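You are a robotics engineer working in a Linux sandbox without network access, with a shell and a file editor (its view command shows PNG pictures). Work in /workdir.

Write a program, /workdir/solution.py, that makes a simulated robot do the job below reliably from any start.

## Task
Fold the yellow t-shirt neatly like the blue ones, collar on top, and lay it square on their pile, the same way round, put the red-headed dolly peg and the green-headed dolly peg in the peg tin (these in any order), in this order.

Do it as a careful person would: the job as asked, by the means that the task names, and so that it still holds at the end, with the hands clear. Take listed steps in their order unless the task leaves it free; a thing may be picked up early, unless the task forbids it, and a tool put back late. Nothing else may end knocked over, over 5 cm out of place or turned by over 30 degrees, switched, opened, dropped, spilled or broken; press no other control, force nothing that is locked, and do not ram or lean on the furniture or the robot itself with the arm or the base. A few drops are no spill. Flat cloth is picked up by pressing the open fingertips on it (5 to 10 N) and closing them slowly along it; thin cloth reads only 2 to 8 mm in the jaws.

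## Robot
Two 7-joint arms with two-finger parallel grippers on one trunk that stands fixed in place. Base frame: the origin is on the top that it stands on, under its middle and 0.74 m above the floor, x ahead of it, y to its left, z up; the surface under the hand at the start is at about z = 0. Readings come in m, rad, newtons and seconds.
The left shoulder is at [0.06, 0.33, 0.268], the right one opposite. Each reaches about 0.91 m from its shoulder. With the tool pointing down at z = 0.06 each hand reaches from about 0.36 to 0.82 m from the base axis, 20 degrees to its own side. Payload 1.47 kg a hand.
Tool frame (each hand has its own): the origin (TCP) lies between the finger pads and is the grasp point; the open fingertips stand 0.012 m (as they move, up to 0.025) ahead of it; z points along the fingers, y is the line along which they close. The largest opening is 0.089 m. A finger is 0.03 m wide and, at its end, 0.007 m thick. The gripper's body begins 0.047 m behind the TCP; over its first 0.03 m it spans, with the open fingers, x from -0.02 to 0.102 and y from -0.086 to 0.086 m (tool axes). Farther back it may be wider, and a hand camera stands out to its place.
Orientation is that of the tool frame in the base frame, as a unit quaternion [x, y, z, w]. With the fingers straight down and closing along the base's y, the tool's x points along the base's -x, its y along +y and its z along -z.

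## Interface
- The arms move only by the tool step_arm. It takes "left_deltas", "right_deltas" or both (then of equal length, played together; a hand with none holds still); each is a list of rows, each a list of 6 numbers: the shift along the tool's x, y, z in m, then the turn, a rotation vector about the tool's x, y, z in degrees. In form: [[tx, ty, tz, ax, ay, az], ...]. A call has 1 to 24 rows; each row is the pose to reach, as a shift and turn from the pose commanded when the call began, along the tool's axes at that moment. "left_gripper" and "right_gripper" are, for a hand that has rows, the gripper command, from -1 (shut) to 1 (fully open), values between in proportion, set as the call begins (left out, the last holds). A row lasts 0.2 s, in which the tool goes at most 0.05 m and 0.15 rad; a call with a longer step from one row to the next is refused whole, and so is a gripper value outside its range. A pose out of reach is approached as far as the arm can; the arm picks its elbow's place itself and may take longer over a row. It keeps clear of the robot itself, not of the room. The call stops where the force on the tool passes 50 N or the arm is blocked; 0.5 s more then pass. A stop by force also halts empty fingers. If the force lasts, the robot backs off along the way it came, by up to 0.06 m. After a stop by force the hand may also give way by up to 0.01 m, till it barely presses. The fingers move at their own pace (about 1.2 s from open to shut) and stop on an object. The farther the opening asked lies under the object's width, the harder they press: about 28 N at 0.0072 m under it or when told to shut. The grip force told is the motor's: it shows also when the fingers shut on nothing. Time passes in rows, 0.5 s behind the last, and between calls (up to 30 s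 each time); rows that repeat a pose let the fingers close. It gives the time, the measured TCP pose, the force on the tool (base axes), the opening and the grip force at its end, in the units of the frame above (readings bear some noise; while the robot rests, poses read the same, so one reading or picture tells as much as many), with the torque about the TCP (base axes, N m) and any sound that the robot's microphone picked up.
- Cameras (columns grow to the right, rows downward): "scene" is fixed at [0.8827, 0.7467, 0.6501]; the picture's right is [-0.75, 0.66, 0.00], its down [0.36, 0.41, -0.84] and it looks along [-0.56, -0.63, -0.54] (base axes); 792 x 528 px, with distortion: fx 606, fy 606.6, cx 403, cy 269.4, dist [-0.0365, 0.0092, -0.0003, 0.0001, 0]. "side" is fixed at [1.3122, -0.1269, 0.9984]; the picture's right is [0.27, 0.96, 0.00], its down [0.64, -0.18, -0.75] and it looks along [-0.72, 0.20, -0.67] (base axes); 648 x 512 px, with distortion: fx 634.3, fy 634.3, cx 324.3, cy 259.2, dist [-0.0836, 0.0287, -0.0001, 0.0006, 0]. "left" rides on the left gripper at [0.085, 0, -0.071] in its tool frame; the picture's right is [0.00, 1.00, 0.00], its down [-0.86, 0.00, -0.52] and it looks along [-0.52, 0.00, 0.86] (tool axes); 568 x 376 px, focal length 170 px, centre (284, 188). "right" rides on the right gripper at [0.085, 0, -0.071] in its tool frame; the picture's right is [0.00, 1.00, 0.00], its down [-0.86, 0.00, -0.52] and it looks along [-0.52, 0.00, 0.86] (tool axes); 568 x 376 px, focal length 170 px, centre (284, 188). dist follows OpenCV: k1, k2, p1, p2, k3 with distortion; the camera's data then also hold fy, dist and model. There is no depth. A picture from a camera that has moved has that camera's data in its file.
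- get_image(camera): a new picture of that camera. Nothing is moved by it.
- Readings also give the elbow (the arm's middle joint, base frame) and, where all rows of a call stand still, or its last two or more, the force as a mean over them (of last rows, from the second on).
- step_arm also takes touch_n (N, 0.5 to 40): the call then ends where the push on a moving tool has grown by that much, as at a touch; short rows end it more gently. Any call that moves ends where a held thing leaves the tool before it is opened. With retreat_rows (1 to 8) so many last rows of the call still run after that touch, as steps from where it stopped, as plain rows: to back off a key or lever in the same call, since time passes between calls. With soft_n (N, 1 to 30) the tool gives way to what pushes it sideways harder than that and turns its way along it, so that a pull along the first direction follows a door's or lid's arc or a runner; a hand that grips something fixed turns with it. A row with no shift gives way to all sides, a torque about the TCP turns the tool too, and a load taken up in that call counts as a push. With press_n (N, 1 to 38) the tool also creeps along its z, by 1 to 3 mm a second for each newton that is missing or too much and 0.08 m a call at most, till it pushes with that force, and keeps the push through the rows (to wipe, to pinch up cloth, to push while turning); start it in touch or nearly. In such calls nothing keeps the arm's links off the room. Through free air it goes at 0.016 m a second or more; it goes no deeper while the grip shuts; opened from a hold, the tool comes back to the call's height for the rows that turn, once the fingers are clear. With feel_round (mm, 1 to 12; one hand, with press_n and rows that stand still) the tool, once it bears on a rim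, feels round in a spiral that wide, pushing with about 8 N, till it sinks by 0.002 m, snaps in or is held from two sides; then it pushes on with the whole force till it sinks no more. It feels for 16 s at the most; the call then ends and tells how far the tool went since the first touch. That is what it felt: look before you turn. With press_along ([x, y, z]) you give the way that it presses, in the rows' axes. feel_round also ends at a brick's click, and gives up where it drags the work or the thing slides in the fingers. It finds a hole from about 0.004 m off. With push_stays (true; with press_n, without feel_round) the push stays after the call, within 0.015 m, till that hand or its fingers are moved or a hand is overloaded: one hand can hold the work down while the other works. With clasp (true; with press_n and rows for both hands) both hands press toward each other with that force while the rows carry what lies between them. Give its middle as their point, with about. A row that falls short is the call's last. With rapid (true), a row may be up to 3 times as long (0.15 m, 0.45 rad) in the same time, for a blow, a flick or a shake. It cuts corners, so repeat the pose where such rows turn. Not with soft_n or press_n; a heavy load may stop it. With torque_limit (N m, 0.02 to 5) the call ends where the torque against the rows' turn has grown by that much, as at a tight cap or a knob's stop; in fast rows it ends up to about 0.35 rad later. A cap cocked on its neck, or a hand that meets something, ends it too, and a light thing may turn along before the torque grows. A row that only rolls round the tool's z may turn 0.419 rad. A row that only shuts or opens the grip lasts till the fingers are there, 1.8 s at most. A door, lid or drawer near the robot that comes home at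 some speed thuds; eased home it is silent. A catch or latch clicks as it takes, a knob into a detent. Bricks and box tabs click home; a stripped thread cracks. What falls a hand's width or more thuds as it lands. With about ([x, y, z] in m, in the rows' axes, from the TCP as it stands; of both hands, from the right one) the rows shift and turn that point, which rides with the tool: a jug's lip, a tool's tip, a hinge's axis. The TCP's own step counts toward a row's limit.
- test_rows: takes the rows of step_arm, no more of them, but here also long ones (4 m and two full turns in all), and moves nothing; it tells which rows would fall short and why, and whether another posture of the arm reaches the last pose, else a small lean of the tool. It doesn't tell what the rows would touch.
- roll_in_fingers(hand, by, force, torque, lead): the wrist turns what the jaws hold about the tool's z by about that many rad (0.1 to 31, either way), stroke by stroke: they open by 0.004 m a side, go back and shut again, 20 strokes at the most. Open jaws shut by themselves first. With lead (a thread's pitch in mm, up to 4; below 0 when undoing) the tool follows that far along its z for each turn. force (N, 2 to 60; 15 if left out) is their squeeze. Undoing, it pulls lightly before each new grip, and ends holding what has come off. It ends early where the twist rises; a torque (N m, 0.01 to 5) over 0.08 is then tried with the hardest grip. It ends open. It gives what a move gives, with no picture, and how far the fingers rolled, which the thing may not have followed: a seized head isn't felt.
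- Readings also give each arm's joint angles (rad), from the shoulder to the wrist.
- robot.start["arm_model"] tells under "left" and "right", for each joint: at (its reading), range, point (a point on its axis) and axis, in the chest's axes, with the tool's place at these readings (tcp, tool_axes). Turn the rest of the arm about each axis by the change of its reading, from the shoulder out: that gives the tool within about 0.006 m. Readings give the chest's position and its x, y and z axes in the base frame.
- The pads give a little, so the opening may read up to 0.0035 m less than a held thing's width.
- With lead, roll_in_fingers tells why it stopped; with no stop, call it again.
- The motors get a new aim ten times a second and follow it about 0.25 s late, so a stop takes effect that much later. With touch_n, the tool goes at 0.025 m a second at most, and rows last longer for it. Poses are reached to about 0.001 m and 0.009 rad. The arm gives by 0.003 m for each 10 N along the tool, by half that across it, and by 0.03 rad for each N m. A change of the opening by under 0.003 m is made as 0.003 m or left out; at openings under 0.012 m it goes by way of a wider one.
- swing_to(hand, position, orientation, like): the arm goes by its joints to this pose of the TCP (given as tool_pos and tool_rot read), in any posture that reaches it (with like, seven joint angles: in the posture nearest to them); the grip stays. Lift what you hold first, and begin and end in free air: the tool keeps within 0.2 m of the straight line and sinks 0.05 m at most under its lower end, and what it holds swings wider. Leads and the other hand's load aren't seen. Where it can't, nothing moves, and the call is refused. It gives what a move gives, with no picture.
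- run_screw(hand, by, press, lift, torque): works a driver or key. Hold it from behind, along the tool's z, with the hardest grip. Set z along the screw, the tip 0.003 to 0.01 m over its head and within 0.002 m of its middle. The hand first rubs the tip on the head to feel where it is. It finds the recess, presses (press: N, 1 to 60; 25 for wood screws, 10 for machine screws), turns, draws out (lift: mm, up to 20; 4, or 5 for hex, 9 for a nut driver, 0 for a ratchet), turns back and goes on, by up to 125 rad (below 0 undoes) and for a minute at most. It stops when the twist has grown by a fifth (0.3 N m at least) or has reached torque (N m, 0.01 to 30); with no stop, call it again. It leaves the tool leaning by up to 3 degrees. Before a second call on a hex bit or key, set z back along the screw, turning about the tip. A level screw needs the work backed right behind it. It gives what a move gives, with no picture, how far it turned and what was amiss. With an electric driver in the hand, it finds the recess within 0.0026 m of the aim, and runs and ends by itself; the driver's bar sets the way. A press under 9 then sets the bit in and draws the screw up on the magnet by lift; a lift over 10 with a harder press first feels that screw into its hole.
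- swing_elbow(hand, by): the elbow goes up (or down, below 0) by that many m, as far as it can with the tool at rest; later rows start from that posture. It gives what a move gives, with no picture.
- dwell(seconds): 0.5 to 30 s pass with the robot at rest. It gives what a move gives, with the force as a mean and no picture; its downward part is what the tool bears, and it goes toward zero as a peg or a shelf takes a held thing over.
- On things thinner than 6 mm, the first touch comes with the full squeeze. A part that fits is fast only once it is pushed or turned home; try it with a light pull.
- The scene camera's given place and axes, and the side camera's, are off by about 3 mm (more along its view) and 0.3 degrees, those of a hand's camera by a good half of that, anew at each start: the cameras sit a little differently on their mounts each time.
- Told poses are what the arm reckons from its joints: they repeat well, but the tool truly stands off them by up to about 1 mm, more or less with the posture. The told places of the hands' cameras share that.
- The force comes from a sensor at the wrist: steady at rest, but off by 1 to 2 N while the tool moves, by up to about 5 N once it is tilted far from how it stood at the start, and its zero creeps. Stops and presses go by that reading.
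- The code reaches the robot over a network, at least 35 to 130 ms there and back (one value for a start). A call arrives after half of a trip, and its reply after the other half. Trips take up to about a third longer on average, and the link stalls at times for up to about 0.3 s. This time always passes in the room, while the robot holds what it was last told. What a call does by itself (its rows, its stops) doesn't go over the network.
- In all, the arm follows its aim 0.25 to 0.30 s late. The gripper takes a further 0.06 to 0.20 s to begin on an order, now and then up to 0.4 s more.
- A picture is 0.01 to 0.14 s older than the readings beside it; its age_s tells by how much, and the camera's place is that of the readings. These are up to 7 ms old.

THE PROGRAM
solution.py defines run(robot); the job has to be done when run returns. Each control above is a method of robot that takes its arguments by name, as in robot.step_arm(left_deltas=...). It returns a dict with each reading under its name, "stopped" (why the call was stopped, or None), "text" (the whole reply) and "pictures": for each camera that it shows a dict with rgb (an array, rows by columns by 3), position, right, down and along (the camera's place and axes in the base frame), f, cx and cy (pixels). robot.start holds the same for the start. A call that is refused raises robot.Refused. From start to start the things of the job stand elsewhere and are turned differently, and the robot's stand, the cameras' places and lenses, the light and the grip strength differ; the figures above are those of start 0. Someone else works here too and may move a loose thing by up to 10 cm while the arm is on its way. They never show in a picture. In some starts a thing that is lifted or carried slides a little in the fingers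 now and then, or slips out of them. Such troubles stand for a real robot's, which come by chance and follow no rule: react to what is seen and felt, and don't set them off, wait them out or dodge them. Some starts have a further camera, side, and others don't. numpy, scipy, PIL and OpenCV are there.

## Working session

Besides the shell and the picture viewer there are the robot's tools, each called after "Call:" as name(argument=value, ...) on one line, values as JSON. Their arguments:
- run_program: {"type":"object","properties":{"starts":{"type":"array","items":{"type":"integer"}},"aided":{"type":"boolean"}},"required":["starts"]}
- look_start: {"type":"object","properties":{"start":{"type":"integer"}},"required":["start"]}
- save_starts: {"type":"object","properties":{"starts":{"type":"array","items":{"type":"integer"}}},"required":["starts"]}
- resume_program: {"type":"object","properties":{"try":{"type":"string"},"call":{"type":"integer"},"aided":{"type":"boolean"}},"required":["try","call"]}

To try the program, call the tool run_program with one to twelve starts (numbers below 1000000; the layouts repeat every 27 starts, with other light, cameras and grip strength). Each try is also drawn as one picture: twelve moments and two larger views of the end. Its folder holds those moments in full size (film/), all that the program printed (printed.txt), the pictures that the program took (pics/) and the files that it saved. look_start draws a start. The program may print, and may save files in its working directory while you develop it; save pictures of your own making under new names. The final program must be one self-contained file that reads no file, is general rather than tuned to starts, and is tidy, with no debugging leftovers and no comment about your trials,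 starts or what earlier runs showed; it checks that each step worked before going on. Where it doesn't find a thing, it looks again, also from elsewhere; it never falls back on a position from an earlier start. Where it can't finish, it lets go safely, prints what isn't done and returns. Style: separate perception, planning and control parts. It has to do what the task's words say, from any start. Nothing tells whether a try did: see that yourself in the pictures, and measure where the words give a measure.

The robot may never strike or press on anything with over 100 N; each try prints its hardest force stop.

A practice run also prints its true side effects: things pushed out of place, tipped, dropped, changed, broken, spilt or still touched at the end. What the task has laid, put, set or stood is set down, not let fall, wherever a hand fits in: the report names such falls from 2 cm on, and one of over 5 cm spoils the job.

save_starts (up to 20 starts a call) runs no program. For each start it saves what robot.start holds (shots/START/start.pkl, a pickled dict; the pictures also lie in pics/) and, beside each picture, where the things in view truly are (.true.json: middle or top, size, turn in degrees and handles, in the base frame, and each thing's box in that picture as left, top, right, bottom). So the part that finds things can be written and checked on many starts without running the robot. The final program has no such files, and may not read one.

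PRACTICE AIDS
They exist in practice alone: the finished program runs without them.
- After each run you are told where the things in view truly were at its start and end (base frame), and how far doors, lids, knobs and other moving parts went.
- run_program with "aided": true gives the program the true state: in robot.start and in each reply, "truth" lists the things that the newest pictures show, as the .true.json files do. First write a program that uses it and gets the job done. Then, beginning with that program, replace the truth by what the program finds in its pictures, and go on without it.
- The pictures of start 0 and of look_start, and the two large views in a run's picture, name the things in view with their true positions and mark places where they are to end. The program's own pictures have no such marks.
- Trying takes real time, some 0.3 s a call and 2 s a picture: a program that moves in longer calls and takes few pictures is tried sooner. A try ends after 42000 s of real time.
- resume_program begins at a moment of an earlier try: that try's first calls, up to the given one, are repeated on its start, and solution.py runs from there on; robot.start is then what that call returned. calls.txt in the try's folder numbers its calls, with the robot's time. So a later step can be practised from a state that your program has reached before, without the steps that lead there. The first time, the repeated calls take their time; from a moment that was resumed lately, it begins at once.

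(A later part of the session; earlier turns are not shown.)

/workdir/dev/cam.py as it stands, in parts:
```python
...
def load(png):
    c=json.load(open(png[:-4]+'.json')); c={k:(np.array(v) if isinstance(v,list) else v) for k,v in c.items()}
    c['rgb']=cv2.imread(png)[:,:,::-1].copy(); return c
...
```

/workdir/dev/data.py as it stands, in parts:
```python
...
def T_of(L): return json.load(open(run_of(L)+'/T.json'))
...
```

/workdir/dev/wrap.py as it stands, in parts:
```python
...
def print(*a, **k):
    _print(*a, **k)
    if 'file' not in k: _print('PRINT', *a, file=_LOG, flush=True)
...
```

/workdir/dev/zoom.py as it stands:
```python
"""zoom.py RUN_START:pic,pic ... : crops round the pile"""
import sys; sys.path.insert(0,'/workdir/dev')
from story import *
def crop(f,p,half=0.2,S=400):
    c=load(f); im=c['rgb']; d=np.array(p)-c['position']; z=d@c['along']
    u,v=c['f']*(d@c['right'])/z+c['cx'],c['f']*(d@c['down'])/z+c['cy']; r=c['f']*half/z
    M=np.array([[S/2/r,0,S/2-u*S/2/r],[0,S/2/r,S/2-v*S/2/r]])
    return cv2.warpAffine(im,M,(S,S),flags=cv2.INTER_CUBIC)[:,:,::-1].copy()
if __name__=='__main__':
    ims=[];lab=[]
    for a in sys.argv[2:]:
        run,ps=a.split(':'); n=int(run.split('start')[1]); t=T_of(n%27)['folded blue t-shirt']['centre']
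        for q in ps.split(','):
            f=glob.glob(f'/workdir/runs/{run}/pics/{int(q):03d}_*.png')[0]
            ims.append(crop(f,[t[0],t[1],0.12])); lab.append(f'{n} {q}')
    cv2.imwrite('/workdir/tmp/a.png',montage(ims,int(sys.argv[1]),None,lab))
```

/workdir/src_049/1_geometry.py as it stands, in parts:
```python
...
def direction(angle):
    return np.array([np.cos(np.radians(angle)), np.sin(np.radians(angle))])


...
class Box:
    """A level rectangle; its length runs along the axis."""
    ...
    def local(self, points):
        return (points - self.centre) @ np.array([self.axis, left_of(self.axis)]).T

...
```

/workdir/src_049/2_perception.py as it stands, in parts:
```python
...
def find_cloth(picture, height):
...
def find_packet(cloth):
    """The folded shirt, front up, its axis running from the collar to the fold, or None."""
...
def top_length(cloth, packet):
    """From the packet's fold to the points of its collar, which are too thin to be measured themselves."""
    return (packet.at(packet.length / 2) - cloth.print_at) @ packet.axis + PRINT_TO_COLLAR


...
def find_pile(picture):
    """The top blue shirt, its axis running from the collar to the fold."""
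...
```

```bash
cd /workdir; sed -n 1,100p src/3_planning.py; sed -n 350,411p src/3_planning.py; sed -n 1,60p src/2_perception.py; sed -n 240,337p src/2_perception.py
```

```text
# ======================================================================================= planning
# Heights here are those of the fingertips. A way maps each hand that moves to its list of poses.

NARROW, MEDIUM, WIDE = 0.03, 0.035, 0.045  # openings for pinching cloth
SHOULDER_OPENING, PEG_OPENING = 0.042, 0.028
PINCH_HEIGHT = 0.006
PEG_CARRY_HEIGHT = TIN_RIM + 0.07  # clears the rim even with a peg that hangs by its end
PEG_HOVER_HEIGHT = TIN_RIM + 0.022
GRIP_SPAN = 0.14  # between the hands on the shoulders
HEM_INSET = 0.038  # from the hem to the grip that folds a side in
# The room that a pinch needs beside the low things on the left (1) and the basket on the right (-1):
HAND_ROOM = {1: 0.04, -1: 0.076}  # with the jaws opening toward them
FLAT_ROOM = {1: 0.018, -1: 0.048}  # with the hand's flat side toward them


def finger_axis(lean):
    tip = np.radians(np.hypot(*lean))
    return np.append(np.radians(lean) * np.sinc(tip / np.pi), -np.cos(tip))


def tips_at(xy, z, yaw, lean=(0, 0)):
    """The pose that puts the fingertips at a place."""
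    return pose(xy, z, yaw, lean) - np.append(FINGERTIP * finger_axis(lean), [0, 0, 0])


def tips_of(tool):
    return tool[:3] + FINGERTIP * finger_axis(tool[4:])


def strain(hand, tool):
    """How far the wrist would lie outside the range that the arm covers well; 0 within it."""
    fingers = finger_axis(tool[4:])
    flange = tool[:3] - 0.247 * fingers - SHOULDER[hand]
    outward = flange * [1, 1, 0]
    span = np.linalg.norm(flange - 0.076 * unit(outward - (outward @ fingers) * fingers))
    return max(span - 0.642, 0.148 - span, 0.165 - np.linalg.norm(outward), 0.0)


def easiest(hand, options):
    """The first of the poses that is within reach, or else the one that is nearest to it."""
    tried = []
    for tool in options:
        tried.append(tool)
        if strain(hand, tool) == 0:
            return tool
    return min(tried, key=lambda tool: strain(hand, tool))


def reaching(hand, xy, z, yaw, lean=(0, 0)):
    """Fingertips at a place, leaned from or toward the shoulder as far as the arm's reach asks for."""
    outward = direction(bearing(hand, xy))
    radial = np.dot(lean, outward)
    sideways = lean - radial * outward
    is_far = np.linalg.norm(xy - SHOULDER[hand][:2]) > 0.45
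    leans = np.arange(radial, 66, 1.5) if is_far else np.arange(radial, -36, -1.5)
    fade = 15 if is_far else np.inf
    return easiest(hand, (tips_at(xy, z, yaw, tip * outward + sideways * max(0, 1 - abs(tip - radial) / fade))
                          for tip in leans))


def pinching(hand, xy, yaw, tip=0, surface=0.0):
    """A pose just over flat cloth. It only tips about the line of closing, so that both fingers bear."""
    tips = sorted(range(-25, 23), key=lambda other: abs(other - tip))
    return easiest(hand, (tips_at(xy, surface + PINCH_HEIGHT + 0.015 * abs(np.sin(np.radians(tip))), yaw,
                                  tip * direction(yaw)) for tip in tips))


def raised(hand, tool, rise):
    """The pose lifted, and drawn in toward the shoulder if it would get out of reach."""
    lifted = shifted(tool, z=rise)
    return shifted(lifted, min(0, strain(hand, tool) - strain(hand, lifted)) * direction(bearing(hand, tool)))


def usable_yaw(hand, xy, yaw):
    """The nearest yaw that keeps the wrist's last joint off its stop."""
    return bearing(hand, xy) + np.clip((yaw - bearing(hand, xy)) % 360, 20, 340)


def overhead(hand, xy, wide=False):
    """A pose from which the hand's camera looks down on a place."""
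    return reaching(hand, xy - 0.03 * AHEAD, 0.335 if wide else 0.25, 180, (15 if wide else 22, 0))


def aside(hand, others):
    """A waiting pose that leaves the other hand room for its poses."""
    side = 1 if hand == 'left' else -1
    y = side * max([0.05 * side + 0.25] + [side * tool[1] + 0.3 for tool in others])
    return pose((0.35, y), 0.27, 180)


def as_way(moments):
    """Turns a list of simultaneous poses into a way."""
    return {hand: [moment[hand] for moment in moments] for hand in moments[0]}


def apart(axis, distance):
    """A shift for each hand, out to its own side of an axis."""
    return {'left': distance * left_of(axis), 'right': -distance * left_of(axis)}


    pull = shift - 0.004 * outward
    return {'left': grip}, {'left': [shifted(grip, z=0.016), shifted(grip, pull, 0.016), shifted(grip, pull, 0.004)]}


def over_peg(peg, z, slide=0.0):
    """The left hand across a peg, its camera turned away from the pile; the peg's middle lies the slide beyond the tips."""
    yaw = near_angle(heading(peg.axis), max(115, bearing('left', peg.centre) + 115), 180)
    return reaching('left', peg.centre - slide * direction(yaw), z, yaw)


def round_pile(pile):
    """Where the fingers cannot go down without the knuckles brushing a shirt that lies on the pile."""
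    return Box(pile.centre, pile.axis, pile.length + 0.04, pile.width + 0.04)


def finger_room(peg, things):
    """The room that the open fingers have on both sides of a peg; negative if they would land on one of the things."""
    fingers = np.array([peg.at(along, across) for along in (-0.016, 0, 0.016) for across in (-0.03, -0.016, 0.016, 0.03)])
    return min(thing.distance(fingers).min() for thing in things)


def plan_peg_draw(peg, things, table_end):
    """For a peg that is hemmed in: a press on its open side, and the shift that draws it clear. Else None."""
    def moved(shift):
        return Box(peg.centre + shift, peg.axis, peg.length, peg.width)

    def gaps(shift):
        spine = np.linspace(peg.at(-peg.length / 2), peg.at(peg.length / 2), 7) + shift
        return np.array([thing.distance(spine).min() for thing in things])

    def is_open(shift):
        return (peg.centre[0] + shift[0] < max(peg.centre[0], table_end - 0.06)
                and all((gaps(share * shift) > np.minimum(gaps(0), 0.012) - 0.002).all() for share in (0.25, 0.5, 0.75, 1)))

    if finger_room(peg, things) > 0:
        return None
    for distance in (0.02, 0.035, 0.05, 0.07):
        shifts = filter(is_open, distance * direction(np.arange(0, 360, 15)).T)
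        shift = max(shifts, key=lambda shift: finger_room(moved(shift), things), default=None)
        if shift is not None and finger_room(moved(shift), things) > 0.012:
            sides = [peg.at(0, across) for across in (-0.008, 0.008)]
            open_side = max(sides, key=lambda xy: min(thing.distance(xy) for thing in things))
            return Box(open_side, left_of(peg.axis), 0, 0), shift
    return None


def plan_peg_rest(free, clearance, hem, pile, tin):
    """A place on the bare table near the tin where a peg is in nobody's way, or None."""
    reach = np.linalg.norm(free - SHOULDER['left'][:2], axis=1)
    good = (clearance > 0.052) & (reach > 0.23) & (reach < 0.62) & (pile.distance(free) > 0.08)
    good &= np.abs(free[:, 1] - hem[1]) > 0.3
    if not good.any():
        return None
    return Box(free[good][tin.distance(free[good]).argmin()], left_of(AHEAD), PEG_LENGTH, PEG_WIDTH)


def plan_peg_bed(tin, taken, shift):
    """Where a peg passes the tin's rim, near the middle, and where it is laid: to one side, away from one that lies there."""
    side = -tin.local(taken[0] if taken else SHOULDER['left'][:2])[1]
    return [Box(tin.at(shift, np.copysign(across, side)), tin.axis, PEG_LENGTH, PEG_WIDTH) for across in (0.006, 0.0135)]


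# ===================================================================================== perception

class TopView:
    """A hand camera's picture laid onto a level plane.

    red and blue are log ratios to green, light is log green. All three are taken relative to the
    table top in the same picture, which cancels exposure and colour cast.
    """

    def __init__(self, picture, height, around=None, radius=0.15, cell=0.002):
        low, high = ((0.0, -0.65), (0.85, 0.8)) if around is None else (around - radius, around + radius)
        self.cell = cell
        self.points = np.dstack(np.meshgrid(np.arange(low[0], high[0], cell),
                                            np.arange(low[1], high[1], cell), indexing='ij'))
        rays = np.dstack([self.points, np.full(self.points.shape[:2], height)]) - picture['position']
        depth = np.maximum(rays @ picture['along'], 1e-6)
        column = (picture['f'] * (rays @ picture['right']) / depth + picture['cx']).astype('f4')
        row = (picture['f'] * (rays @ picture['down']) / depth + picture['cy']).astype('f4')
        rows, columns = picture['rgb'].shape[:2]
        self.seen = (column >= 0) & (column <= columns - 1) & (row >= 0) & (row <= rows - 1)
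        colours = cv2.remap(self._relative_colours(picture['rgb']), column, row, cv2.INTER_LINEAR)
        self.red, self.blue, self.light = np.moveaxis(colours, -1, 0)

    @staticmethod
    def _relative_colours(rgb):
        red, green, blue = np.moveaxis(np.log(cv2.GaussianBlur(rgb.astype('f4'), (0, 0), 0.7) + 4), -1, 0)
        colours = np.dstack([red - green, blue - green, green])
        sample = colours[::3, ::3].reshape(-1, 3)
        table = sample[(sample[:, 0] < -0.15) & (sample[:, 1] < 0.06) & (sample[:, 1] > -0.3)]
        if len(table) < 100:
            raise Trouble('the table top is not in view')
        return colours - np.median(table, axis=0)

    def bare_table(self):
        return self.seen & (np.abs(self.red) < 0.19) & (np.abs(self.blue) < 0.16)

    def plain_ground(self):
        """1 where there is neither wood nor wicker, yellow cloth or floor."""
        return (self.seen & (self.red - self.blue < 0.5)).astype(float)

    def sample(self, layer, points):
        index = (points - self.points[0, 0]) / self.cell
        return ndimage.map_coordinates(layer, np.moveaxis(index, -1, 0), order=1)


def opened(mask, size):
    return cv2.morphologyEx(mask.astype('u1'), cv2.MORPH_OPEN, np.ones((size, size), 'u1')) > 0


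def grown(mask, size):
    return cv2.dilate(mask.astype('u1'), np.ones((size, size), 'u1')) > 0


def blobs(view, mask, smallest, largest=np.inf):
    """The connected parts of a mask within a range of areas, largest first."""
    _, labels, sizes, _ = cv2.connectedComponentsWithStats(mask.astype('u1'))
    areas = sizes[1:, cv2.CC_STAT_AREA] * view.cell ** 2
    return [labels == index + 1 for index in np.argsort(-areas) if smallest <= areas[index] <= largest]




def tin_silhouette(tin, camera):
    """What the tin covers in the plane of its rim, the outer walls that face the camera included."""
    half, nadir = np.array([tin.length, tin.width]) / 2, tin.local(camera[:2])
    shrink = (camera[2] - TIN_RIM) / (camera[2] - TIN_FLOOR)
    low = np.minimum(-half, nadir - (half + nadir) * shrink)
    high = np.maximum(half, nadir + (half - nadir) * shrink)
    return Box(tin.at(*(low + high) / 2), tin.axis, *(high - low))


def find_tin(picture, earlier=None):
    """The tin, found by four pale sides round a warm-coloured floor; only about as it stood earlier, if given."""
    above_hand = dict(picture, rgb=picture['rgb'][:GRIPPER_ROW])
    view = TopView(above_hand, TIN_RIM, earlier and earlier.centre, radius=0.2, cell=0.003)
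    pale = np.clip(2 - np.abs(view.red - 0.33) / 0.13, 0, 1) * np.clip(2 - np.abs(view.blue - 0.05) / 0.13, 0, 1)
    shine = (pale * np.clip(view.light + 0.9, 0, 1.6)).astype('f4')
    warm = (np.clip((view.red - view.blue - 0.14) / 0.1, 0, 1) * (view.blue > -0.3) * (view.red < 0.7)).astype('f4')
    offsets = np.dstack(np.meshgrid(*[np.arange(-31, 32) * view.cell] * 2, indexing='ij'))

    def match(guess, angle):
        outline = tin_silhouette(Box(guess, direction(angle), TIN_LENGTH, TIN_WIDTH), picture['position'])
        depth = outline.distance(guess + offsets)
        rim, outside, inside = (np.exp(-((depth - at) / 0.0025) ** 2) for at in (-0.003, 0.004, -0.025))
        along, across = np.moveaxis(outline.local(guess + offsets) / [outline.length, outline.width], -1, 0)
        scores = cv2.filter2D(warm, -1, inside / inside.sum())
        for side in (along > abs(across), -along > abs(across), across > abs(along), -across > abs(along)):
            contrast = cv2.filter2D(shine, -1, side * (rim / rim[side].sum() - outside / outside[side].sum()))
            scores *= np.maximum(contrast, 0.03) ** 0.25
        return scores.max(), angle, view.points[np.unravel_index(scores.argmax(), scores.shape)]

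    if earlier is None:
        _, angle, centre = max(match(np.asarray(picture['position'][:2]), angle) for angle in range(0, 180, 6))
    else:
        angle, centre = heading(earlier.axis), earlier.centre
    score, angle, centre = max(match(centre, angle + step) for step in range(-6, 7, 2))
    return Box(centre, direction(angle), TIN_LENGTH, TIN_WIDTH) if score > 0.15 else None


def head_mask(view, colour):
    return view.red > 0.8 if colour == 'red' else (view.red < -0.1) & (view.red + view.blue < -0.22)


def find_heads(view, colour):
    """The places of small balls of a peg head's colour that have plain ground round them."""
    _, _, sizes, middles = cv2.connectedComponentsWithStats(head_mask(view, colour).astype('u1'))
    areas = sizes[:, cv2.CC_STAT_AREA] * view.cell ** 2
    heads = view.points[0, 0] + middles[(areas > 3e-5) & (areas < 6e-4), ::-1] * view.cell
    ring = 0.018 * direction(np.arange(0, 360, 20)).T
    return heads[view.sample(view.plain_ground(), heads[:, None] + ring).mean(axis=1) > 0.5]


def find_peg(picture, colour, near=None):
    """The peg with a head of this colour: a wooden bar on plain ground. Its axis points to the head."""
    view = TopView(picture, PEG_HEIGHT, near, radius=0.16, cell=0.002 if near is None else 0.001)
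    wood = np.clip((view.red - view.blue - 0.3) / 0.2, 0, 1) * (view.blue > -0.38) * (view.red < 0.8)
    ground = view.plain_ground()
    angles = np.radians(np.arange(0, 360, 3))[:, None, None]
    back = np.linspace(0.012, 0.074, 14)[:, None]

    def share(layer, head, *sides):
        x = head[0] - back * np.cos(angles) - np.array(sides) * np.sin(angles)
        y = head[1] - back * np.sin(angles) + np.array(sides) * np.cos(angles)
        return view.sample(layer, np.stack([x, y], axis=-1)).mean(axis=(1, 2))

    best, found = 0.3, None
    for head in find_heads(view, colour):
        # A side with the other peg close along it counts half.
        left, right = (np.maximum(share(ground, head, side * 0.018), share(ground, head, side * 0.04) / 2) for side in (1, -1))
        scores = share(wood, head, -0.005, 0, 0.005) * left * right
        if scores.max() > best:
            best, axis = scores.max(), direction(np.degrees(angles.flat[scores.argmax()]))
            found = Box(head - PEG_HEAD * axis, axis, PEG_LENGTH, PEG_WIDTH)
    if found is None:
        return None
    body = view.points[(wood > 0.5) & (found.distance(view.points) < 0.007)]
    slope, offset = np.polyfit(*found.local(body).T, 1)
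    return Box(found.at(0, offset), unit(found.at(1, slope) - found.at(0, 0)), PEG_LENGTH, PEG_WIDTH)


def find_held_head(picture, colour, tips, yaw):
    """How far along the yaw the head of the peg in the jaws is from the fingertips, or None."""
    view = TopView(picture, tips[2] + 0.004, tips[:2], radius=0.1, cell=0.001)
    lane = Box(tips[:2], direction(yaw), 2 * PEG_LENGTH, 0.024)
    heads = blobs(view, opened(head_mask(view, colour) & view.seen & (lane.distance(view.points) < 0), 3), 3e-5, 5e-4)
    if not heads:
        return None
    along = lane.local(view.points[heads[0]].mean(axis=0))[0]
    return min(along, 0.75 * along)  # beyond the fingers only the top of the head shows, and that seems farther off


def heads_in_tin(picture, tin):
    """Where the heads of the pegs in the tin lie, by colour. They look paler in the light that its walls reflect."""
    view = TopView(picture, TIN_FLOOR + PEG_WIDTH / 2, tin.centre, radius=0.1, cell=0.001)
    inside = view.seen & (tin.distance(view.points) < 0)
    masks = {'red': (view.red > 0.7) & (view.red + view.blue > 0.65), 'green': (view.red < 0.15) & (view.red + view.blue < 0.02)}
    return {colour: view.points[head].mean(axis=0)
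            for colour, mask in masks.items() for head in blobs(view, opened(mask & inside, 4), 4e-5, 4e-4)[:1]}
```

```bash
cd /workdir && cat dev/final.py | head -50; python3 dev/final.py 050; python3 - <<'E'
from PIL import Image
import glob
fs=['108','113','114','116','127','128','130','136','139']
ims=[Image.open(f'runs/050_start182/pics/{f}_left.png').convert('RGB') for f in fs]
W,H=ims[0].size
m=Image.new('RGB',(3*W,3*H))
for i,im in enumerate(ims): m.paste(im,((i%3)*W,(i//3)*H))
m.save('tmp/b.png')
E
```

```text
"""final.py RUN [starts]: last overhead look at the pile (no log needed), with the pile's outline at the start"""
import sys; sys.path.insert(0,'/workdir/dev')
from zoom import *
runs=sorted(glob.glob(f'/workdir/runs/{sys.argv[1]}_*'),key=lambda r:int(r.split('start')[1]))
if sys.argv[2:]: runs=[r for r in runs if r.split('start')[1] in sys.argv[2:]]
ims=[];lab=[]
for run in runs:
    n=int(run.split('start')[1]); b=T_of(n%27)['folded blue t-shirt']; t=b['centre']
    F=[f for f in sorted(glob.glob(run+'/pics/*left.png'))[1:] if np.linalg.norm(np.array(json.load(open(f[:-3]+'json'))['position'][:2])-t[:2]-[.015,0])<.05]
    p=load(F[-1]); S=330; res=0.3/S
    im=ortho(p,t[0]-0.15,t[0]+0.15,t[1]-0.15,t[1]+0.15,res=res,z=0.064)[:S,:S,::-1].copy()
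    B=Box(np.zeros(2),direction(b['yaw']-90),0.229,0.189)
    cv2.polylines(im,[np.array([(B.at(i*0.1145,j*0.0945)[::-1]+0.15)/res for i,j in ((1,1),(1,-1),(-1,-1),(-1,1))]).round().astype('i4')],True,(255,255,255),1)
    ims.append(im); lab.append(f'{n} {F[-1][-12:-9]}'); B.centre=np.array(t[:2])
    c=find_cloth(p,.064)
    if c is None: print(n,'no cloth'); continue
    k=find_packet(c); q=B.local(c.points); lo,hi=np.percentile(q,[.1,99.9],axis=0)*1000
    print(n,'x %.0f..%.0f y %.0f..%.0f'%(lo[0],hi[0],lo[1],hi[1]), 'packet L%.0f W%.0f turn %.0f'%(k.length*1e3,k.width*1e3,heading(k.axis)-heading(B.axis)) if k else 'no packet')
cv2.imwrite('/workdir/tmp/a.png',montage(ims,4,None,lab))
182 x -109..99 y -91..98 packet L202 W183 turn 0
183 x -104..115 y -90..97 packet L216 W185 turn -0
184 x -104..121 y -95..108 packet L219 W197 turn 0
185 x -100..122 y -99..105 packet L215 W197 turn -4
187 x -114..108 y -89..102 packet L215 W186 turn 2
188 x -106..117 y -87..109 packet L213 W192 turn 1
218 x -97..123 y -99..100 packet L213 W192 turn 4
219 x -112..111 y -89..98 packet L214 W180 turn -2
221 x -100..114 y -82..109 packet L201 W187 turn -2
227 x -104..119 y -83..111 packet L218 W190 turn 1
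234 x -101..109 y -82..106 packet L202 W179 turn 4
240 x -111..106 y -93..101 packet L214 W187 turn 2
```

View /workdir/tmp/a.png

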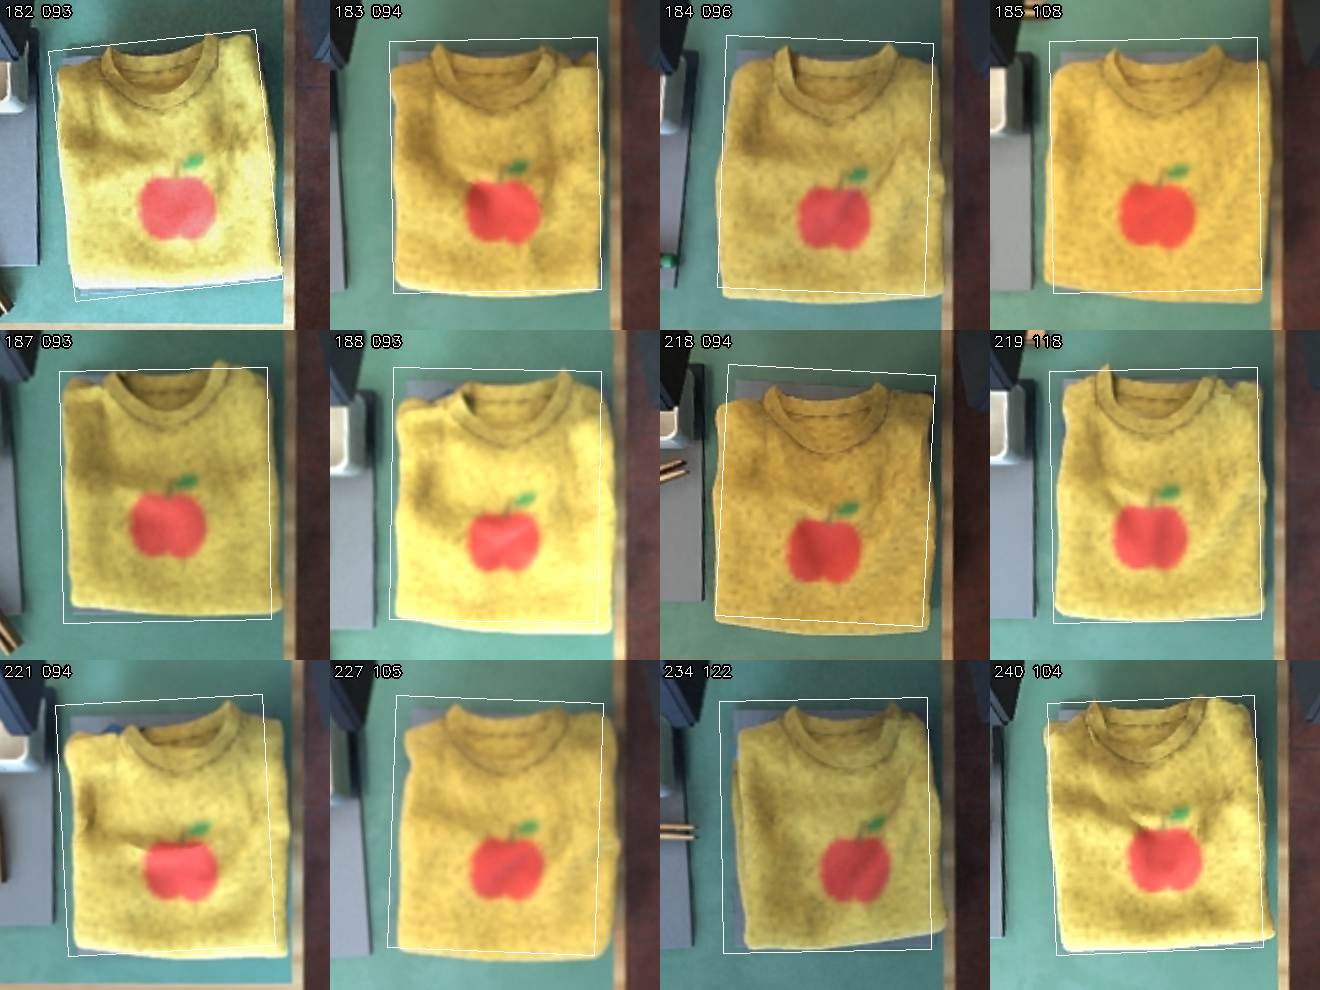

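View /workdir/tmp/b.png

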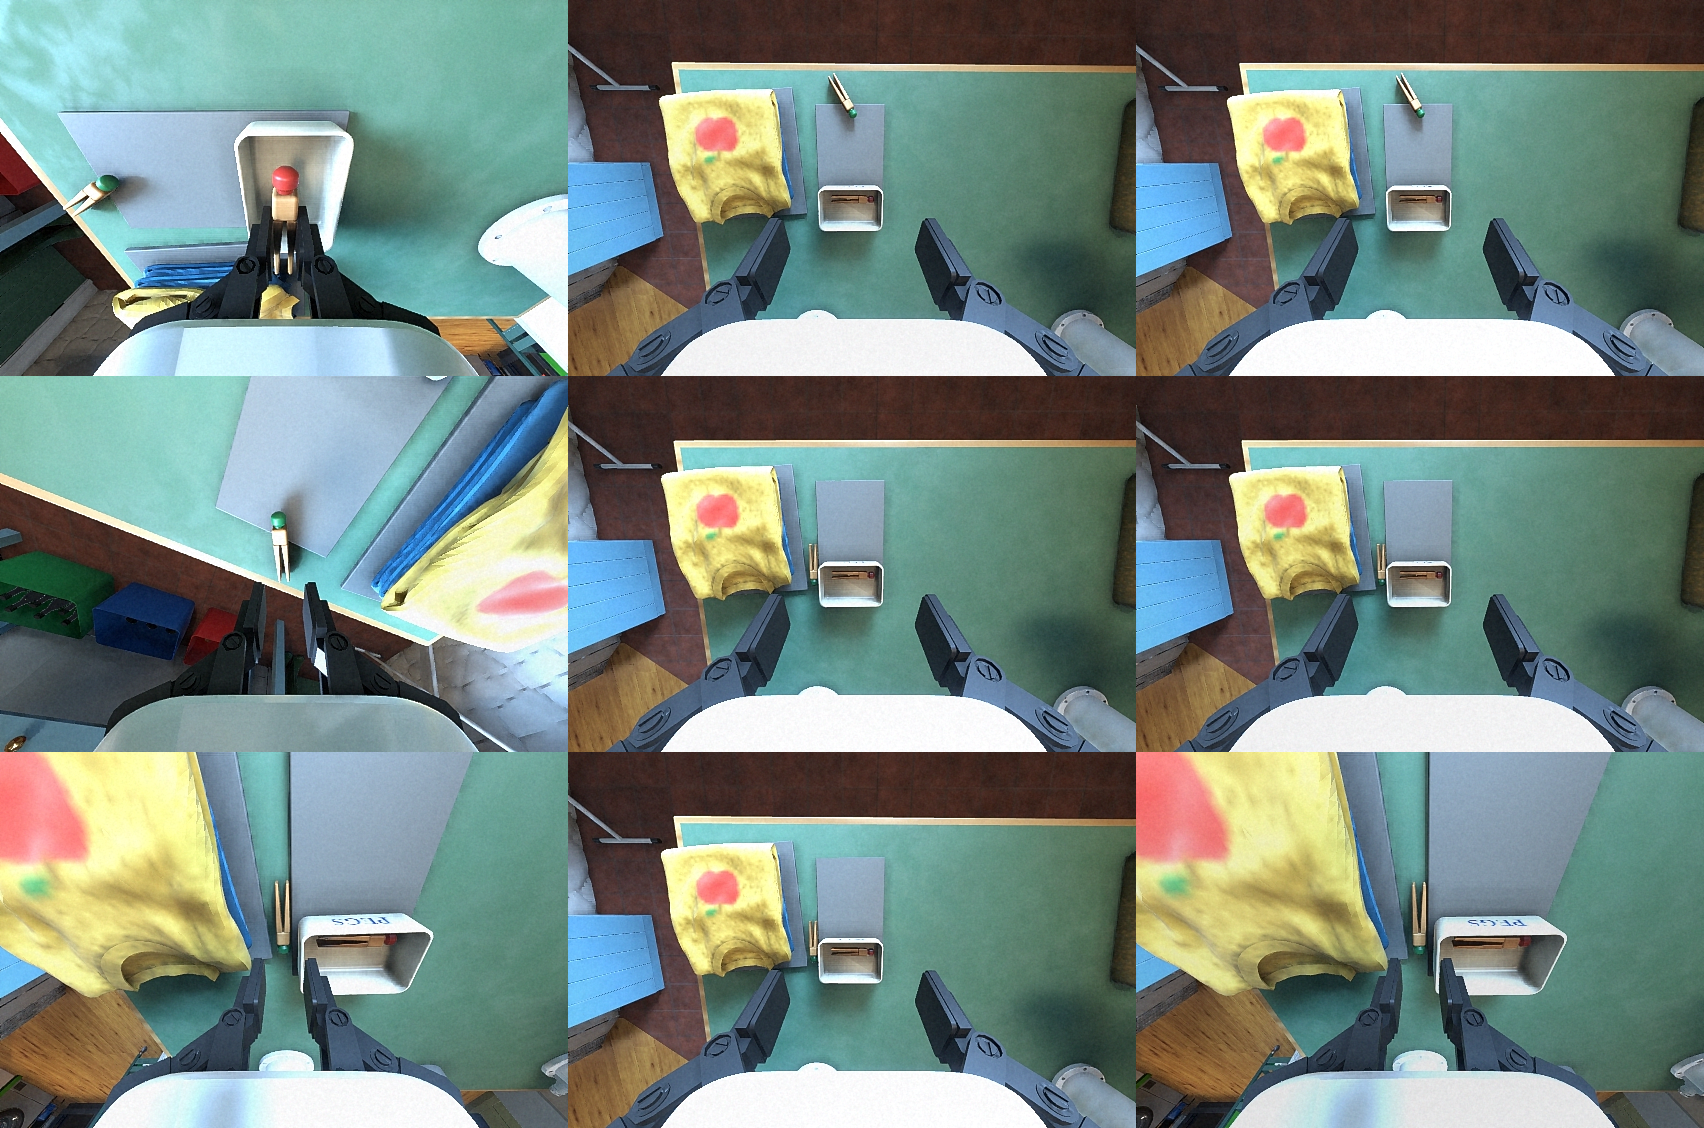

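```bash
cd /workdir && sed -n 218,352p src/3_planning.py; sed -n 180,240p src/2_perception.py; cat dev/zoom.py | head -30; ls runs/050_start221 runs/050_start221/film; python3 - <<'E'
import json,glob
f=sorted(glob.glob('/workdir/shots/*/pics/*scene.true.json'))[0]
for t in json.load(open(f)) if isinstance(json.load(open(f)),list) else json.load(open(f)).get('things',[]):
    print({k:v for k,v in t.items() if k in('name','size','centre','middle','yaw')})
E
```

```text
def plan_half_fold(cloth, body, length):
    """Grips on both shoulders, and the way that lays them over the hem for a packet of this length."""
    shoulders, hem = (np.clip(cross_section(cloth, body, along)[0], -0.015, 0.015)
                      for along in (0.05 - body.length / 2, body.length / 2 - 0.04))
    lanes = {hand: body.at(0, shoulders + side * GRIP_SPAN / 2) for hand, side in zip(HANDS, (1, -1))}
    depth = np.mean([extent(cloth.points, lane, -body.axis) for lane in lanes.values()]) - SHOULDER_OPENING / 2 + 0.003
    tail = body.length / 2 - depth + SHOULDER_OPENING / 2
    end = (2 * length - body.length / 2 - tail + 0.01) * body.axis + (hem - shoulders) * left_of(body.axis)
    # The jaws lie along the slope of the shoulders; the hands lean alike, to keep clear of each other.
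    yaws = {'left': heading(body.axis) + 250, 'right': heading(body.axis) + 110}
    grips = {'right': pinching('right', lanes['right'] - depth * body.axis, yaws['right'], 4)}
    grips['left'] = pinching('left', lanes['left'] - depth * body.axis, yaws['left'],
                             max(4, 2 - grips['right'][4:] @ direction(yaws['right'])))
    way = {}
    for hand, side in zip(HANDS, (1, -1)):
        way[hand] = []
        for share, xy, z in turn_over(lanes[hand] - depth * body.axis, lanes[hand] + end, 0.014):
            yaw = yaws[hand] + 40 * side * share
            tip = (1 - share) * grips[hand][4:] @ direction(yaws[hand]) + 6 * share
            way[hand].append(reaching(hand, xy, z, yaw, tip * direction(yaw) - 15 * max(0, 2 * share - 1) * body.axis))
    return grips, way


def plan_spin(packet, goal):
    """A press on the middle of the packet, and the way that slides it to the goal and turns it there."""
    turn = near_angle(heading(goal.axis) - heading(packet.axis), 0)
    yaw = near_angle(heading(packet.axis) + turn / 2, bearing('right', packet.centre) + 180, 180) - turn / 2
    way = [tips_at(goal.centre, 0.0, yaw + share * turn) for share in (0.15, 0.6, 1)]
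    return tips_at(packet.centre, 0.0, yaw), way


class Carry:
    """Takes the packet by both sides, just inside the hem that is hidden underneath, and lays it down elsewhere.

    The pinched ridges stiffen the packet, so that its fold hangs DROOP below the hands and well over LEAD ahead.
    """

    HIGH, DROOP, LEAD = 0.2, 0.09, 0.058
    SHALLOW_BITE, DEEP_BITE = 0.0275, 0.046

    def __init__(self, cloth, packet, hem_width, least_bite):
        self.packet = packet
        self.top = top_length(cloth, packet)
        self.hang = SHIRT_LENGTH - FOLD_LOSS - self.top - 0.024  # from the fold to the grips
        offset, width = cross_section(cloth, packet, packet.length / 2 - self.hang)
        self.middle = packet.at(packet.length / 2 - self.hang, offset)
        # The jaws meet this far inside the edges: the narrower the hem, the deeper they have to reach for it.
        self.bite = min(max((width - hem_width) / 2 + 0.026, least_bite), self.DEEP_BITE)
        self.span, self.opening = width - 2 * self.bite, self.bite + 0.0175
        # Each hand moves in as it shuts and out as it opens, so that the cloth between them is neither strained nor rucked.
        self.inward = self.bite + 0.006 - self.opening / 2

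    def beside(self, middle, axis, z, wider=0.0, lean=8):
        """Both hands on either side of a place, leaning apart so as to keep clear of each other."""
        lean = max(lean, 8 + 280 * (0.12 - self.span))
        return {hand: reaching(hand, middle + (self.span / 2 + wider) * outward, z, heading(axis) + 180, -lean * outward)
                for hand, outward in apart(axis, 1).items()}

    def pair(self, middle, axis, z):
        """Both hands beside a place, or as much short of it as the arms' utmost reach asks for."""
        for short in np.arange(0, 0.1, 0.002):
            poses = self.beside(middle - short * axis, axis, z)
            if all(strain(hand, tool) < 0.006 for hand, tool in poses.items()):
                break
        return poses

    def grips(self):
        """The outer fingers stand on the table beside the packet, to scoop up all of its layers."""
        return self.beside(self.middle, self.packet.axis, 0.01, self.inward, 13)

    def squeeze(self):
        return apart(self.packet.axis, -self.inward)

    def spread(self, place):
        return apart(place.axis, self.inward + 0.008)

    def lift(self):
        return as_way([self.pair(self.middle + ahead * self.packet.axis, self.packet.axis, z)
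                       for ahead, z in ((0.03, self.DROOP), (0.07, self.HIGH))])

    def goal_on(self, pile):
        """The middle of the pile, less what the packet slides on, or as near to it as the right arm can set the fold down."""
        for across in (0, -0.003, -0.006):
            wanted = pile.at(self.top / 2 - self.LEAD, across)
            short = (wanted - tips_of(self.pair(wanted, pile.axis, PILE_TOP + self.DROOP)['right'])[:2]) @ pile.axis
            if short < 0.023:
                break
        return Box(pile.at(min(-0.004, 0.019 - short), across), pile.axis, 0, 0)

    def cross(self, start, goal):
        """From a place in the air to where the fold hangs just beyond its place on the goal."""
        end = goal.at(self.top / 2 - self.LEAD)
        return as_way([self.pair(start + share * (end - start), goal.axis, self.HIGH) for share in np.linspace(0, 1, 7)[1:]])

    def lay(self, goal, surface):
        """Sets the fold down and draws the packet out flat, until it lies centred on the goal."""
        profile = ((self.LEAD, self.DROOP), (self.hang - 0.024, 0.05), (self.hang - 0.008, 0.028), (self.hang - 0.003, 0.012))
        return as_way([self.pair(goal.at(self.top / 2 - back), goal.axis, surface + rise) for back, rise in profile])


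def misfit(cloth, packet, pile):
    """How far the packet overhangs the pile and falls short of its edges at the worst, and the shift that centres it."""
    half = np.array([pile.length, pile.width]) / 2
    low, high = np.percentile(pile.local(cloth.points), [0.3, 99.7], axis=0)
    low[0] = min(low[0], pile.local(packet.at(packet.length / 2 - top_length(cloth, packet)))[0])
    beyond = np.append(high - half, -low - half)
    return beyond.max(), -beyond.min(), pile.centre - pile.at(*(low + high) / 2)


def plan_corner_stroke(cloth, pile):
    """The poses that stroke out the ruck behind a corner of the fold that has landed short, or None if neither has."""
    middle = pile.local(cloth.points)[:, 1].mean()
    reach = {side: extent(cloth.points, pile.at(0, middle + side * 0.072), pile.axis) for side in (1, -1)}
    side = min(reach, key=reach.get)
    lag = reach[-side] - reach[side]
    if not 0.009 < lag < 0.05 or reach[side] > pile.length / 2 - 0.018:
        return None
    start = pile.at(reach[side] - 0.05, middle + side * 0.045)
    end = start + min(1.5 * lag, 0.03) * pile.axis
    return [reaching('left', xy, PILE_TOP + rise, heading(pile.axis) + 180)
            for xy, rise in ((start, 0.09), (start, 0.018), (end, 0.018), (end, 0.09))]


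def plan_tug(cloth, packet, shift):
    """A pinch round the closed edge that leads when the packet on the pile is shifted, and the way that pulls it."""
    outward = max((packet.axis, left_of(packet.axis), -left_of(packet.axis)), key=lambda edge: edge @ shift)
    if outward @ shift < max(0.01, 0.6 * np.linalg.norm(shift)):
        return None
    xy = packet.centre + (extent(cloth.points, packet.centre, outward) - WIDE / 2 + 0.004) * outward
    grip = pinching('left', xy, near_angle(heading(outward) + 90, 135, 180), surface=PILE_TOP + 0.004)
    pull = shift - 0.004 * outward
    return {'left': grip}, {'left': [shifted(grip, z=0.016), shifted(grip, pull, 0.016), shifted(grip, pull, 0.004)]}



def cross_section(cloth, box, along):
    """At a place along a box: how far the cloth's middle lies left of the box's middle line, and how wide it is."""
    left, right = (extent(cloth.points, box.at(along), side * left_of(box.axis), 0.015) for side in (1, -1))
    return (left - right) / 2, left + right


def find_packet(cloth):
    """The folded shirt, front up, its axis running from the collar to the fold, or None."""
    if cloth.print_at is None:
        return None
    box = fit_box(cloth.points, cloth.print_at - cloth.points.mean(axis=0))
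    if not (0.17 < box.length < 0.28 and 0.15 < box.width < 0.24 and cloth.area > 0.85 * box.length * box.width):
        return None
    fold, _ = fit_edge(cloth.points, box.centre, box.axis, 0.75 * box.width)
    collar = np.mean([extent(cloth.points, box.at(0, side * COLLAR_WIDTH / 2), -box.axis, 0.02) for side in (1, -1)])
    return Box(box.at((fold - collar) / 2), box.axis, fold + collar, box.width)


def top_length(cloth, packet):
    """From the packet's fold to the points of its collar, which are too thin to be measured themselves."""
    return (packet.at(packet.length / 2) - cloth.print_at) @ packet.axis + PRINT_TO_COLLAR


def find_room(picture):
    """The x of the table's far edge, and points of what stands on the table besides the shirt."""
    view = TopView(picture, 0.0)
    x, y = np.moveaxis(view.points, -1, 0)
    clear = opened(view.bare_table(), 3) | grown(cloth_mask(view), 9)
    end = x[:, 0][(clear & (np.abs(y) < 0.2)).sum(axis=1) * view.cell > 0.15].max()
    taken = opened(view.seen & ~clear, 4) & (x > 0.18) & (x < end - 0.012)
    return end + 0.012, view.points[taken & grown(~taken, 3)]


def find_free_table(picture):
    """Points on the bare table, with their distances from everything else."""
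    view = TopView(picture, 0.0, cell=0.004)
    free = ~opened(~view.bare_table(), 2)
    return view.points[free], ndimage.distance_transform_edt(free)[free] * view.cell


def find_pile(picture):
    """The top blue shirt, its axis running from the collar to the fold."""
    view = TopView(picture, PILE_TOP - 0.01)
    blue = opened((view.blue - view.red > 0.25) & (view.blue > 0.1), 5)
    for mask in blobs(view, blue, 0.75 * PILE_AREA, 1.4 * PILE_AREA):
        points = view.points[ndimage.binary_fill_holes(mask)]
        box = fit_box(points, AHEAD, 45)
        if box.width > box.length:
            box = fit_box(points, left_of(box.axis), 3)
        along = box.local(points)[:, 0]
        if len(points) * view.cell ** 2 < 0.85 * box.length * box.width or np.ptp(along) > 1.35 * box.width:
            continue
        if (along > along.max() - 0.018).sum() < (along < along.min() + 0.018).sum():
            box.axis, along = -box.axis, -along
        # The thin collar points and the rounded sides read a little small.
        collar, fold = along.min() - 0.008, np.percentile(along, 99.7) + 0.002
        return Box(box.at((collar + fold) / 2), box.axis, fold - collar, box.width + 0.007)
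    return None

"""zoom.py RUN_START:pic,pic ... : crops round the pile"""
import sys; sys.path.insert(0,'/workdir/dev')
from story import *
def crop(f,p,half=0.2,S=400):
    c=load(f); im=c['rgb']; d=np.array(p)-c['position']; z=d@c['along']
    u,v=c['f']*(d@c['right'])/z+c['cx'],c['f']*(d@c['down'])/z+c['cy']; r=c['f']*half/z
    M=np.array([[S/2/r,0,S/2-u*S/2/r],[0,S/2/r,S/2-v*S/2/r]])
    return cv2.warpAffine(im,M,(S,S),flags=cv2.INTER_CUBIC)[:,:,::-1].copy()
if __name__=='__main__':
    ims=[];lab=[]
    for a in sys.argv[2:]:
        run,ps=a.split(':'); n=int(run.split('start')[1]); t=T_of(n%27)['folded blue t-shirt']['centre']
        for q in ps.split(','):
            f=glob.glob(f'/workdir/runs/{run}/pics/{int(q):03d}_*.png')[0]
            ims.append(crop(f,[t[0],t[1],0.12])); lab.append(f'{n} {q}')
    cv2.imwrite('/workdir/tmp/a.png',montage(ims,int(sys.argv[1]),None,lab))
runs/050_start221:
calls.txt
film
film.png
pics
printed.txt
solution.py

runs/050_start221/film:
00_0s.png
01_13s.png
02_32s.png
03_45s.png
04_69s.png
05_80s.png
06_101s.png
07_116s.png
08_145s.png
09_164s.png
10_199s.png
11_221s.png
{'name': 'yellow t-shirt', 'centre': [0.316, -0.126, 0.032]}
{'name': 'red-headed dolly peg', 'centre': [0.562, 0.356, 0.016], 'size': [0.09, 0.016, 0.016], 'yaw': 39.0}
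{'name': 'peg tin', 'size': [0.119, 0.079], 'yaw': 90.0}
{'name': 'green-headed dolly peg', 'centre': [0.612, 0.286, 0.016], 'size': [0.09, 0.016, 0.016], 'yaw': 4.0}
{'name': 'folded blue t-shirt', 'centre': [0.519, 0.51, 0.039], 'size': [0.189, 0.229, 0.021], 'yaw': 91.0}
{'name': 'folded blue t-shirt', 'centre': [0.52, 0.518, 0.018], 'size': [0.189, 0.229, 0.021], 'yaw': 89.0}
{'name': 'linen board', 'centre': [0.52, 0.515, 0.004], 'size': [0.22, 0.26, 0.008], 'yaw': 90.0}
{'name': 'peg tin', 'centre': [0.442, 0.305, 0.031], 'size': [0.125, 0.085, 0.045], 'yaw': 90.0}
{'name': 'peg board', 'centre': [0.52, 0.305, 0.004], 'size': [0.14, 0.26, 0.008], 'yaw': 90.0}
```

```bash
cd /workdir && cat > dev/lengths.py <<'E'
"""lengths.py RUN..: packet length on the table (each look) and on the pile"""
import sys; sys.path.insert(0,'/workdir/dev')
from zoom import *
rows=[]
for R in sys.argv[1:]:
  for run in sorted(glob.glob(f'/workdir/runs/{R}_*'),key=lambda r:int(r.split('start')[1])):
    n=int(run.split('start')[1]); b=T_of(n%27)['folded blue t-shirt']; t=b['centre']
    tab=[]
    for f in sorted(glob.glob(run+'/pics/*right.png'))[-3:]:
        c=find_cloth(load(f),.01); k=c and find_packet(c)
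        if k: tab.append((k.length*1e3,top_length(c,k)*1e3,k.width*1e3))
    F=[f for f in sorted(glob.glob(run+'/pics/*left.png'))[1:] if np.linalg.norm(np.array(json.load(open(f[:-3]+'json'))['position'][:2])-t[:2]-[.015,0])<.05]
    pile=find_pile(load(F[0])); B=Box(np.array(t[:2]),direction(b['yaw']-90),0.229,0.189)
    c=find_cloth(load(F[-1]),.064); k=find_packet(c); q=B.local(c.points); lo,hi=np.percentile(q,[.1,99.9],axis=0)*1000
    e=B.local(pile.centre)*1e3
    print(n,'pile L%.0f W%.0f off %.0f,%.0f |'%(pile.length*1e3,pile.width*1e3,*e),' '.join('L%.0f T%.0f W%.0f;'%x for x in tab[-2:]),'| end L%.0f T%.0f W%.0f x %.0f..%.0f y %.0f..%.0f'%(k.length*1e3,top_length(c,k)*1e3,k.width*1e3,lo[0],hi[0],lo[1],hi[1]))
    rows.append([pile.length*1e3,*e,*tab[-1],k.length*1e3,top_length(c,k)*1e3,k.width*1e3,lo[0],hi[0],lo[1],hi[1]])
np.set_printoptions(precision=1,suppress=True,linewidth=200)
print(np.mean(rows,0)); print(np.std(rows,0))
E
python3 dev/lengths.py 049 050
```

```text
168 pile L227 W187 off -1,1 | L221 T236 W201; L222 T236 W201; | end L224 T237 W198 x -115..114 y -105..102
170 pile L223 W185 off -5,4 | L222 T231 W196; L222 T231 W198; | end L211 T225 W191 x -111..104 y -89..107
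171 pile L229 W187 off 1,1 | L223 T236 W190; L225 T240 W191; | end L213 T232 W190 x -104..116 y -95..97
172 pile L226 W186 off 1,5 | L219 T232 W181; L222 T234 W181; | end L215 T231 W185 x -103..119 y -86..102
174 pile L229 W188 off 0,3 | L222 T235 W185; L222 T234 W186; | end L221 T233 W186 x -108..120 y -95..94
175 pile L228 W187 off -1,0 | L216 T233 W185; L218 T235 W184; | end L216 T232 W186 x -110..113 y -97..94
176 pile L226 W185 off 0,2 | L220 T231 W187; L220 T233 W188; | end L212 T228 W186 x -106..114 y -96..95
177 pile L230 W189 off 0,-0 | L221 T232 W197; L222 T233 W198; | end L216 T230 W197 x -103..120 y -99..104
179 pile L227 W188 off 2,5 | L216 T234 W200; L215 T234 W200; | end L215 T233 W194 x -104..119 y -93..107
181 pile L225 W185 off -1,-3 | L217 T221 W182; L215 T223 W184; | end L207 T219 W180 x -104..106 y -100..84
216 pile L226 W186 off 1,5 | L218 T223 W186; L216 T226 W187; | end L202 T210 W182 x -100..108 y -94..92
232 pile L224 W183 off 2,2 | L218 T229 W185; L216 T229 W188; | end L207 T216 W180 x -107..105 y -94..89
182 pile L226 W187 off -3,2 | L220 T228 W187; L217 T226 W189; | end L202 T215 W183 x -109..99 y -91..98
183 pile L228 W186 off 0,1 | L218 T231 W185; L220 T232 W187; | end L216 T229 W185 x -104..115 y -90..97
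184 pile L230 W188 off 4,1 | L219 T227 W200; L220 T229 W199; | end L219 T228 W197 x -104..121 y -95..108
185 pile L225 W187 off 1,2 | L224 T231 W197; L221 T233 W197; | end L215 T230 W197 x -100..122 y -99..105
187 pile L228 W187 off -5,4 | L219 T233 W187; L219 T235 W187; | end L215 T235 W186 x -114..108 y -89..102
188 pile L230 W191 off 3,4 | L225 T241 W192; L227 T243 W192; | end L213 T231 W192 x -106..117 y -87..109
218 pile L226 W186 off 4,-0 | L220 T227 W196; L217 T230 W196; | end L213 T228 W192 x -97..123 y -99..100
219 pile L228 W188 off -1,4 | L219 T230 W186; L222 T231 W186; | end L214 T228 W180 x -112..111 y -89..98
221 pile L231 W191 off 3,5 | L222 T235 W190; L223 T238 W191; | end L201 T227 W187 x -100..114 y -82..109
227 pile L226 W186 off 2,4 | L220 T233 W188; L220 T236 W191; | end L218 T235 W190 x -104..119 y -83..111
234 pile L225 W185 off -1,4 | L212 T223 W180; L214 T226 W182; | end L202 T221 W179 x -101..109 y -82..106
240 pile L226 W186 off -2,1 | L211 T235 W188; L219 T232 W191; | end L214 T231 W187 x -111..106 y -93..101
[ 227.1    0.3    2.4  219.7  232.4  190.5  212.6  227.8  187.9 -105.7  113.4  -92.7  100.5]
[2.1 2.4 2.1 3.2 4.6 5.8 6.1 6.7 5.8 4.6 6.4 5.9 6.6]
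```

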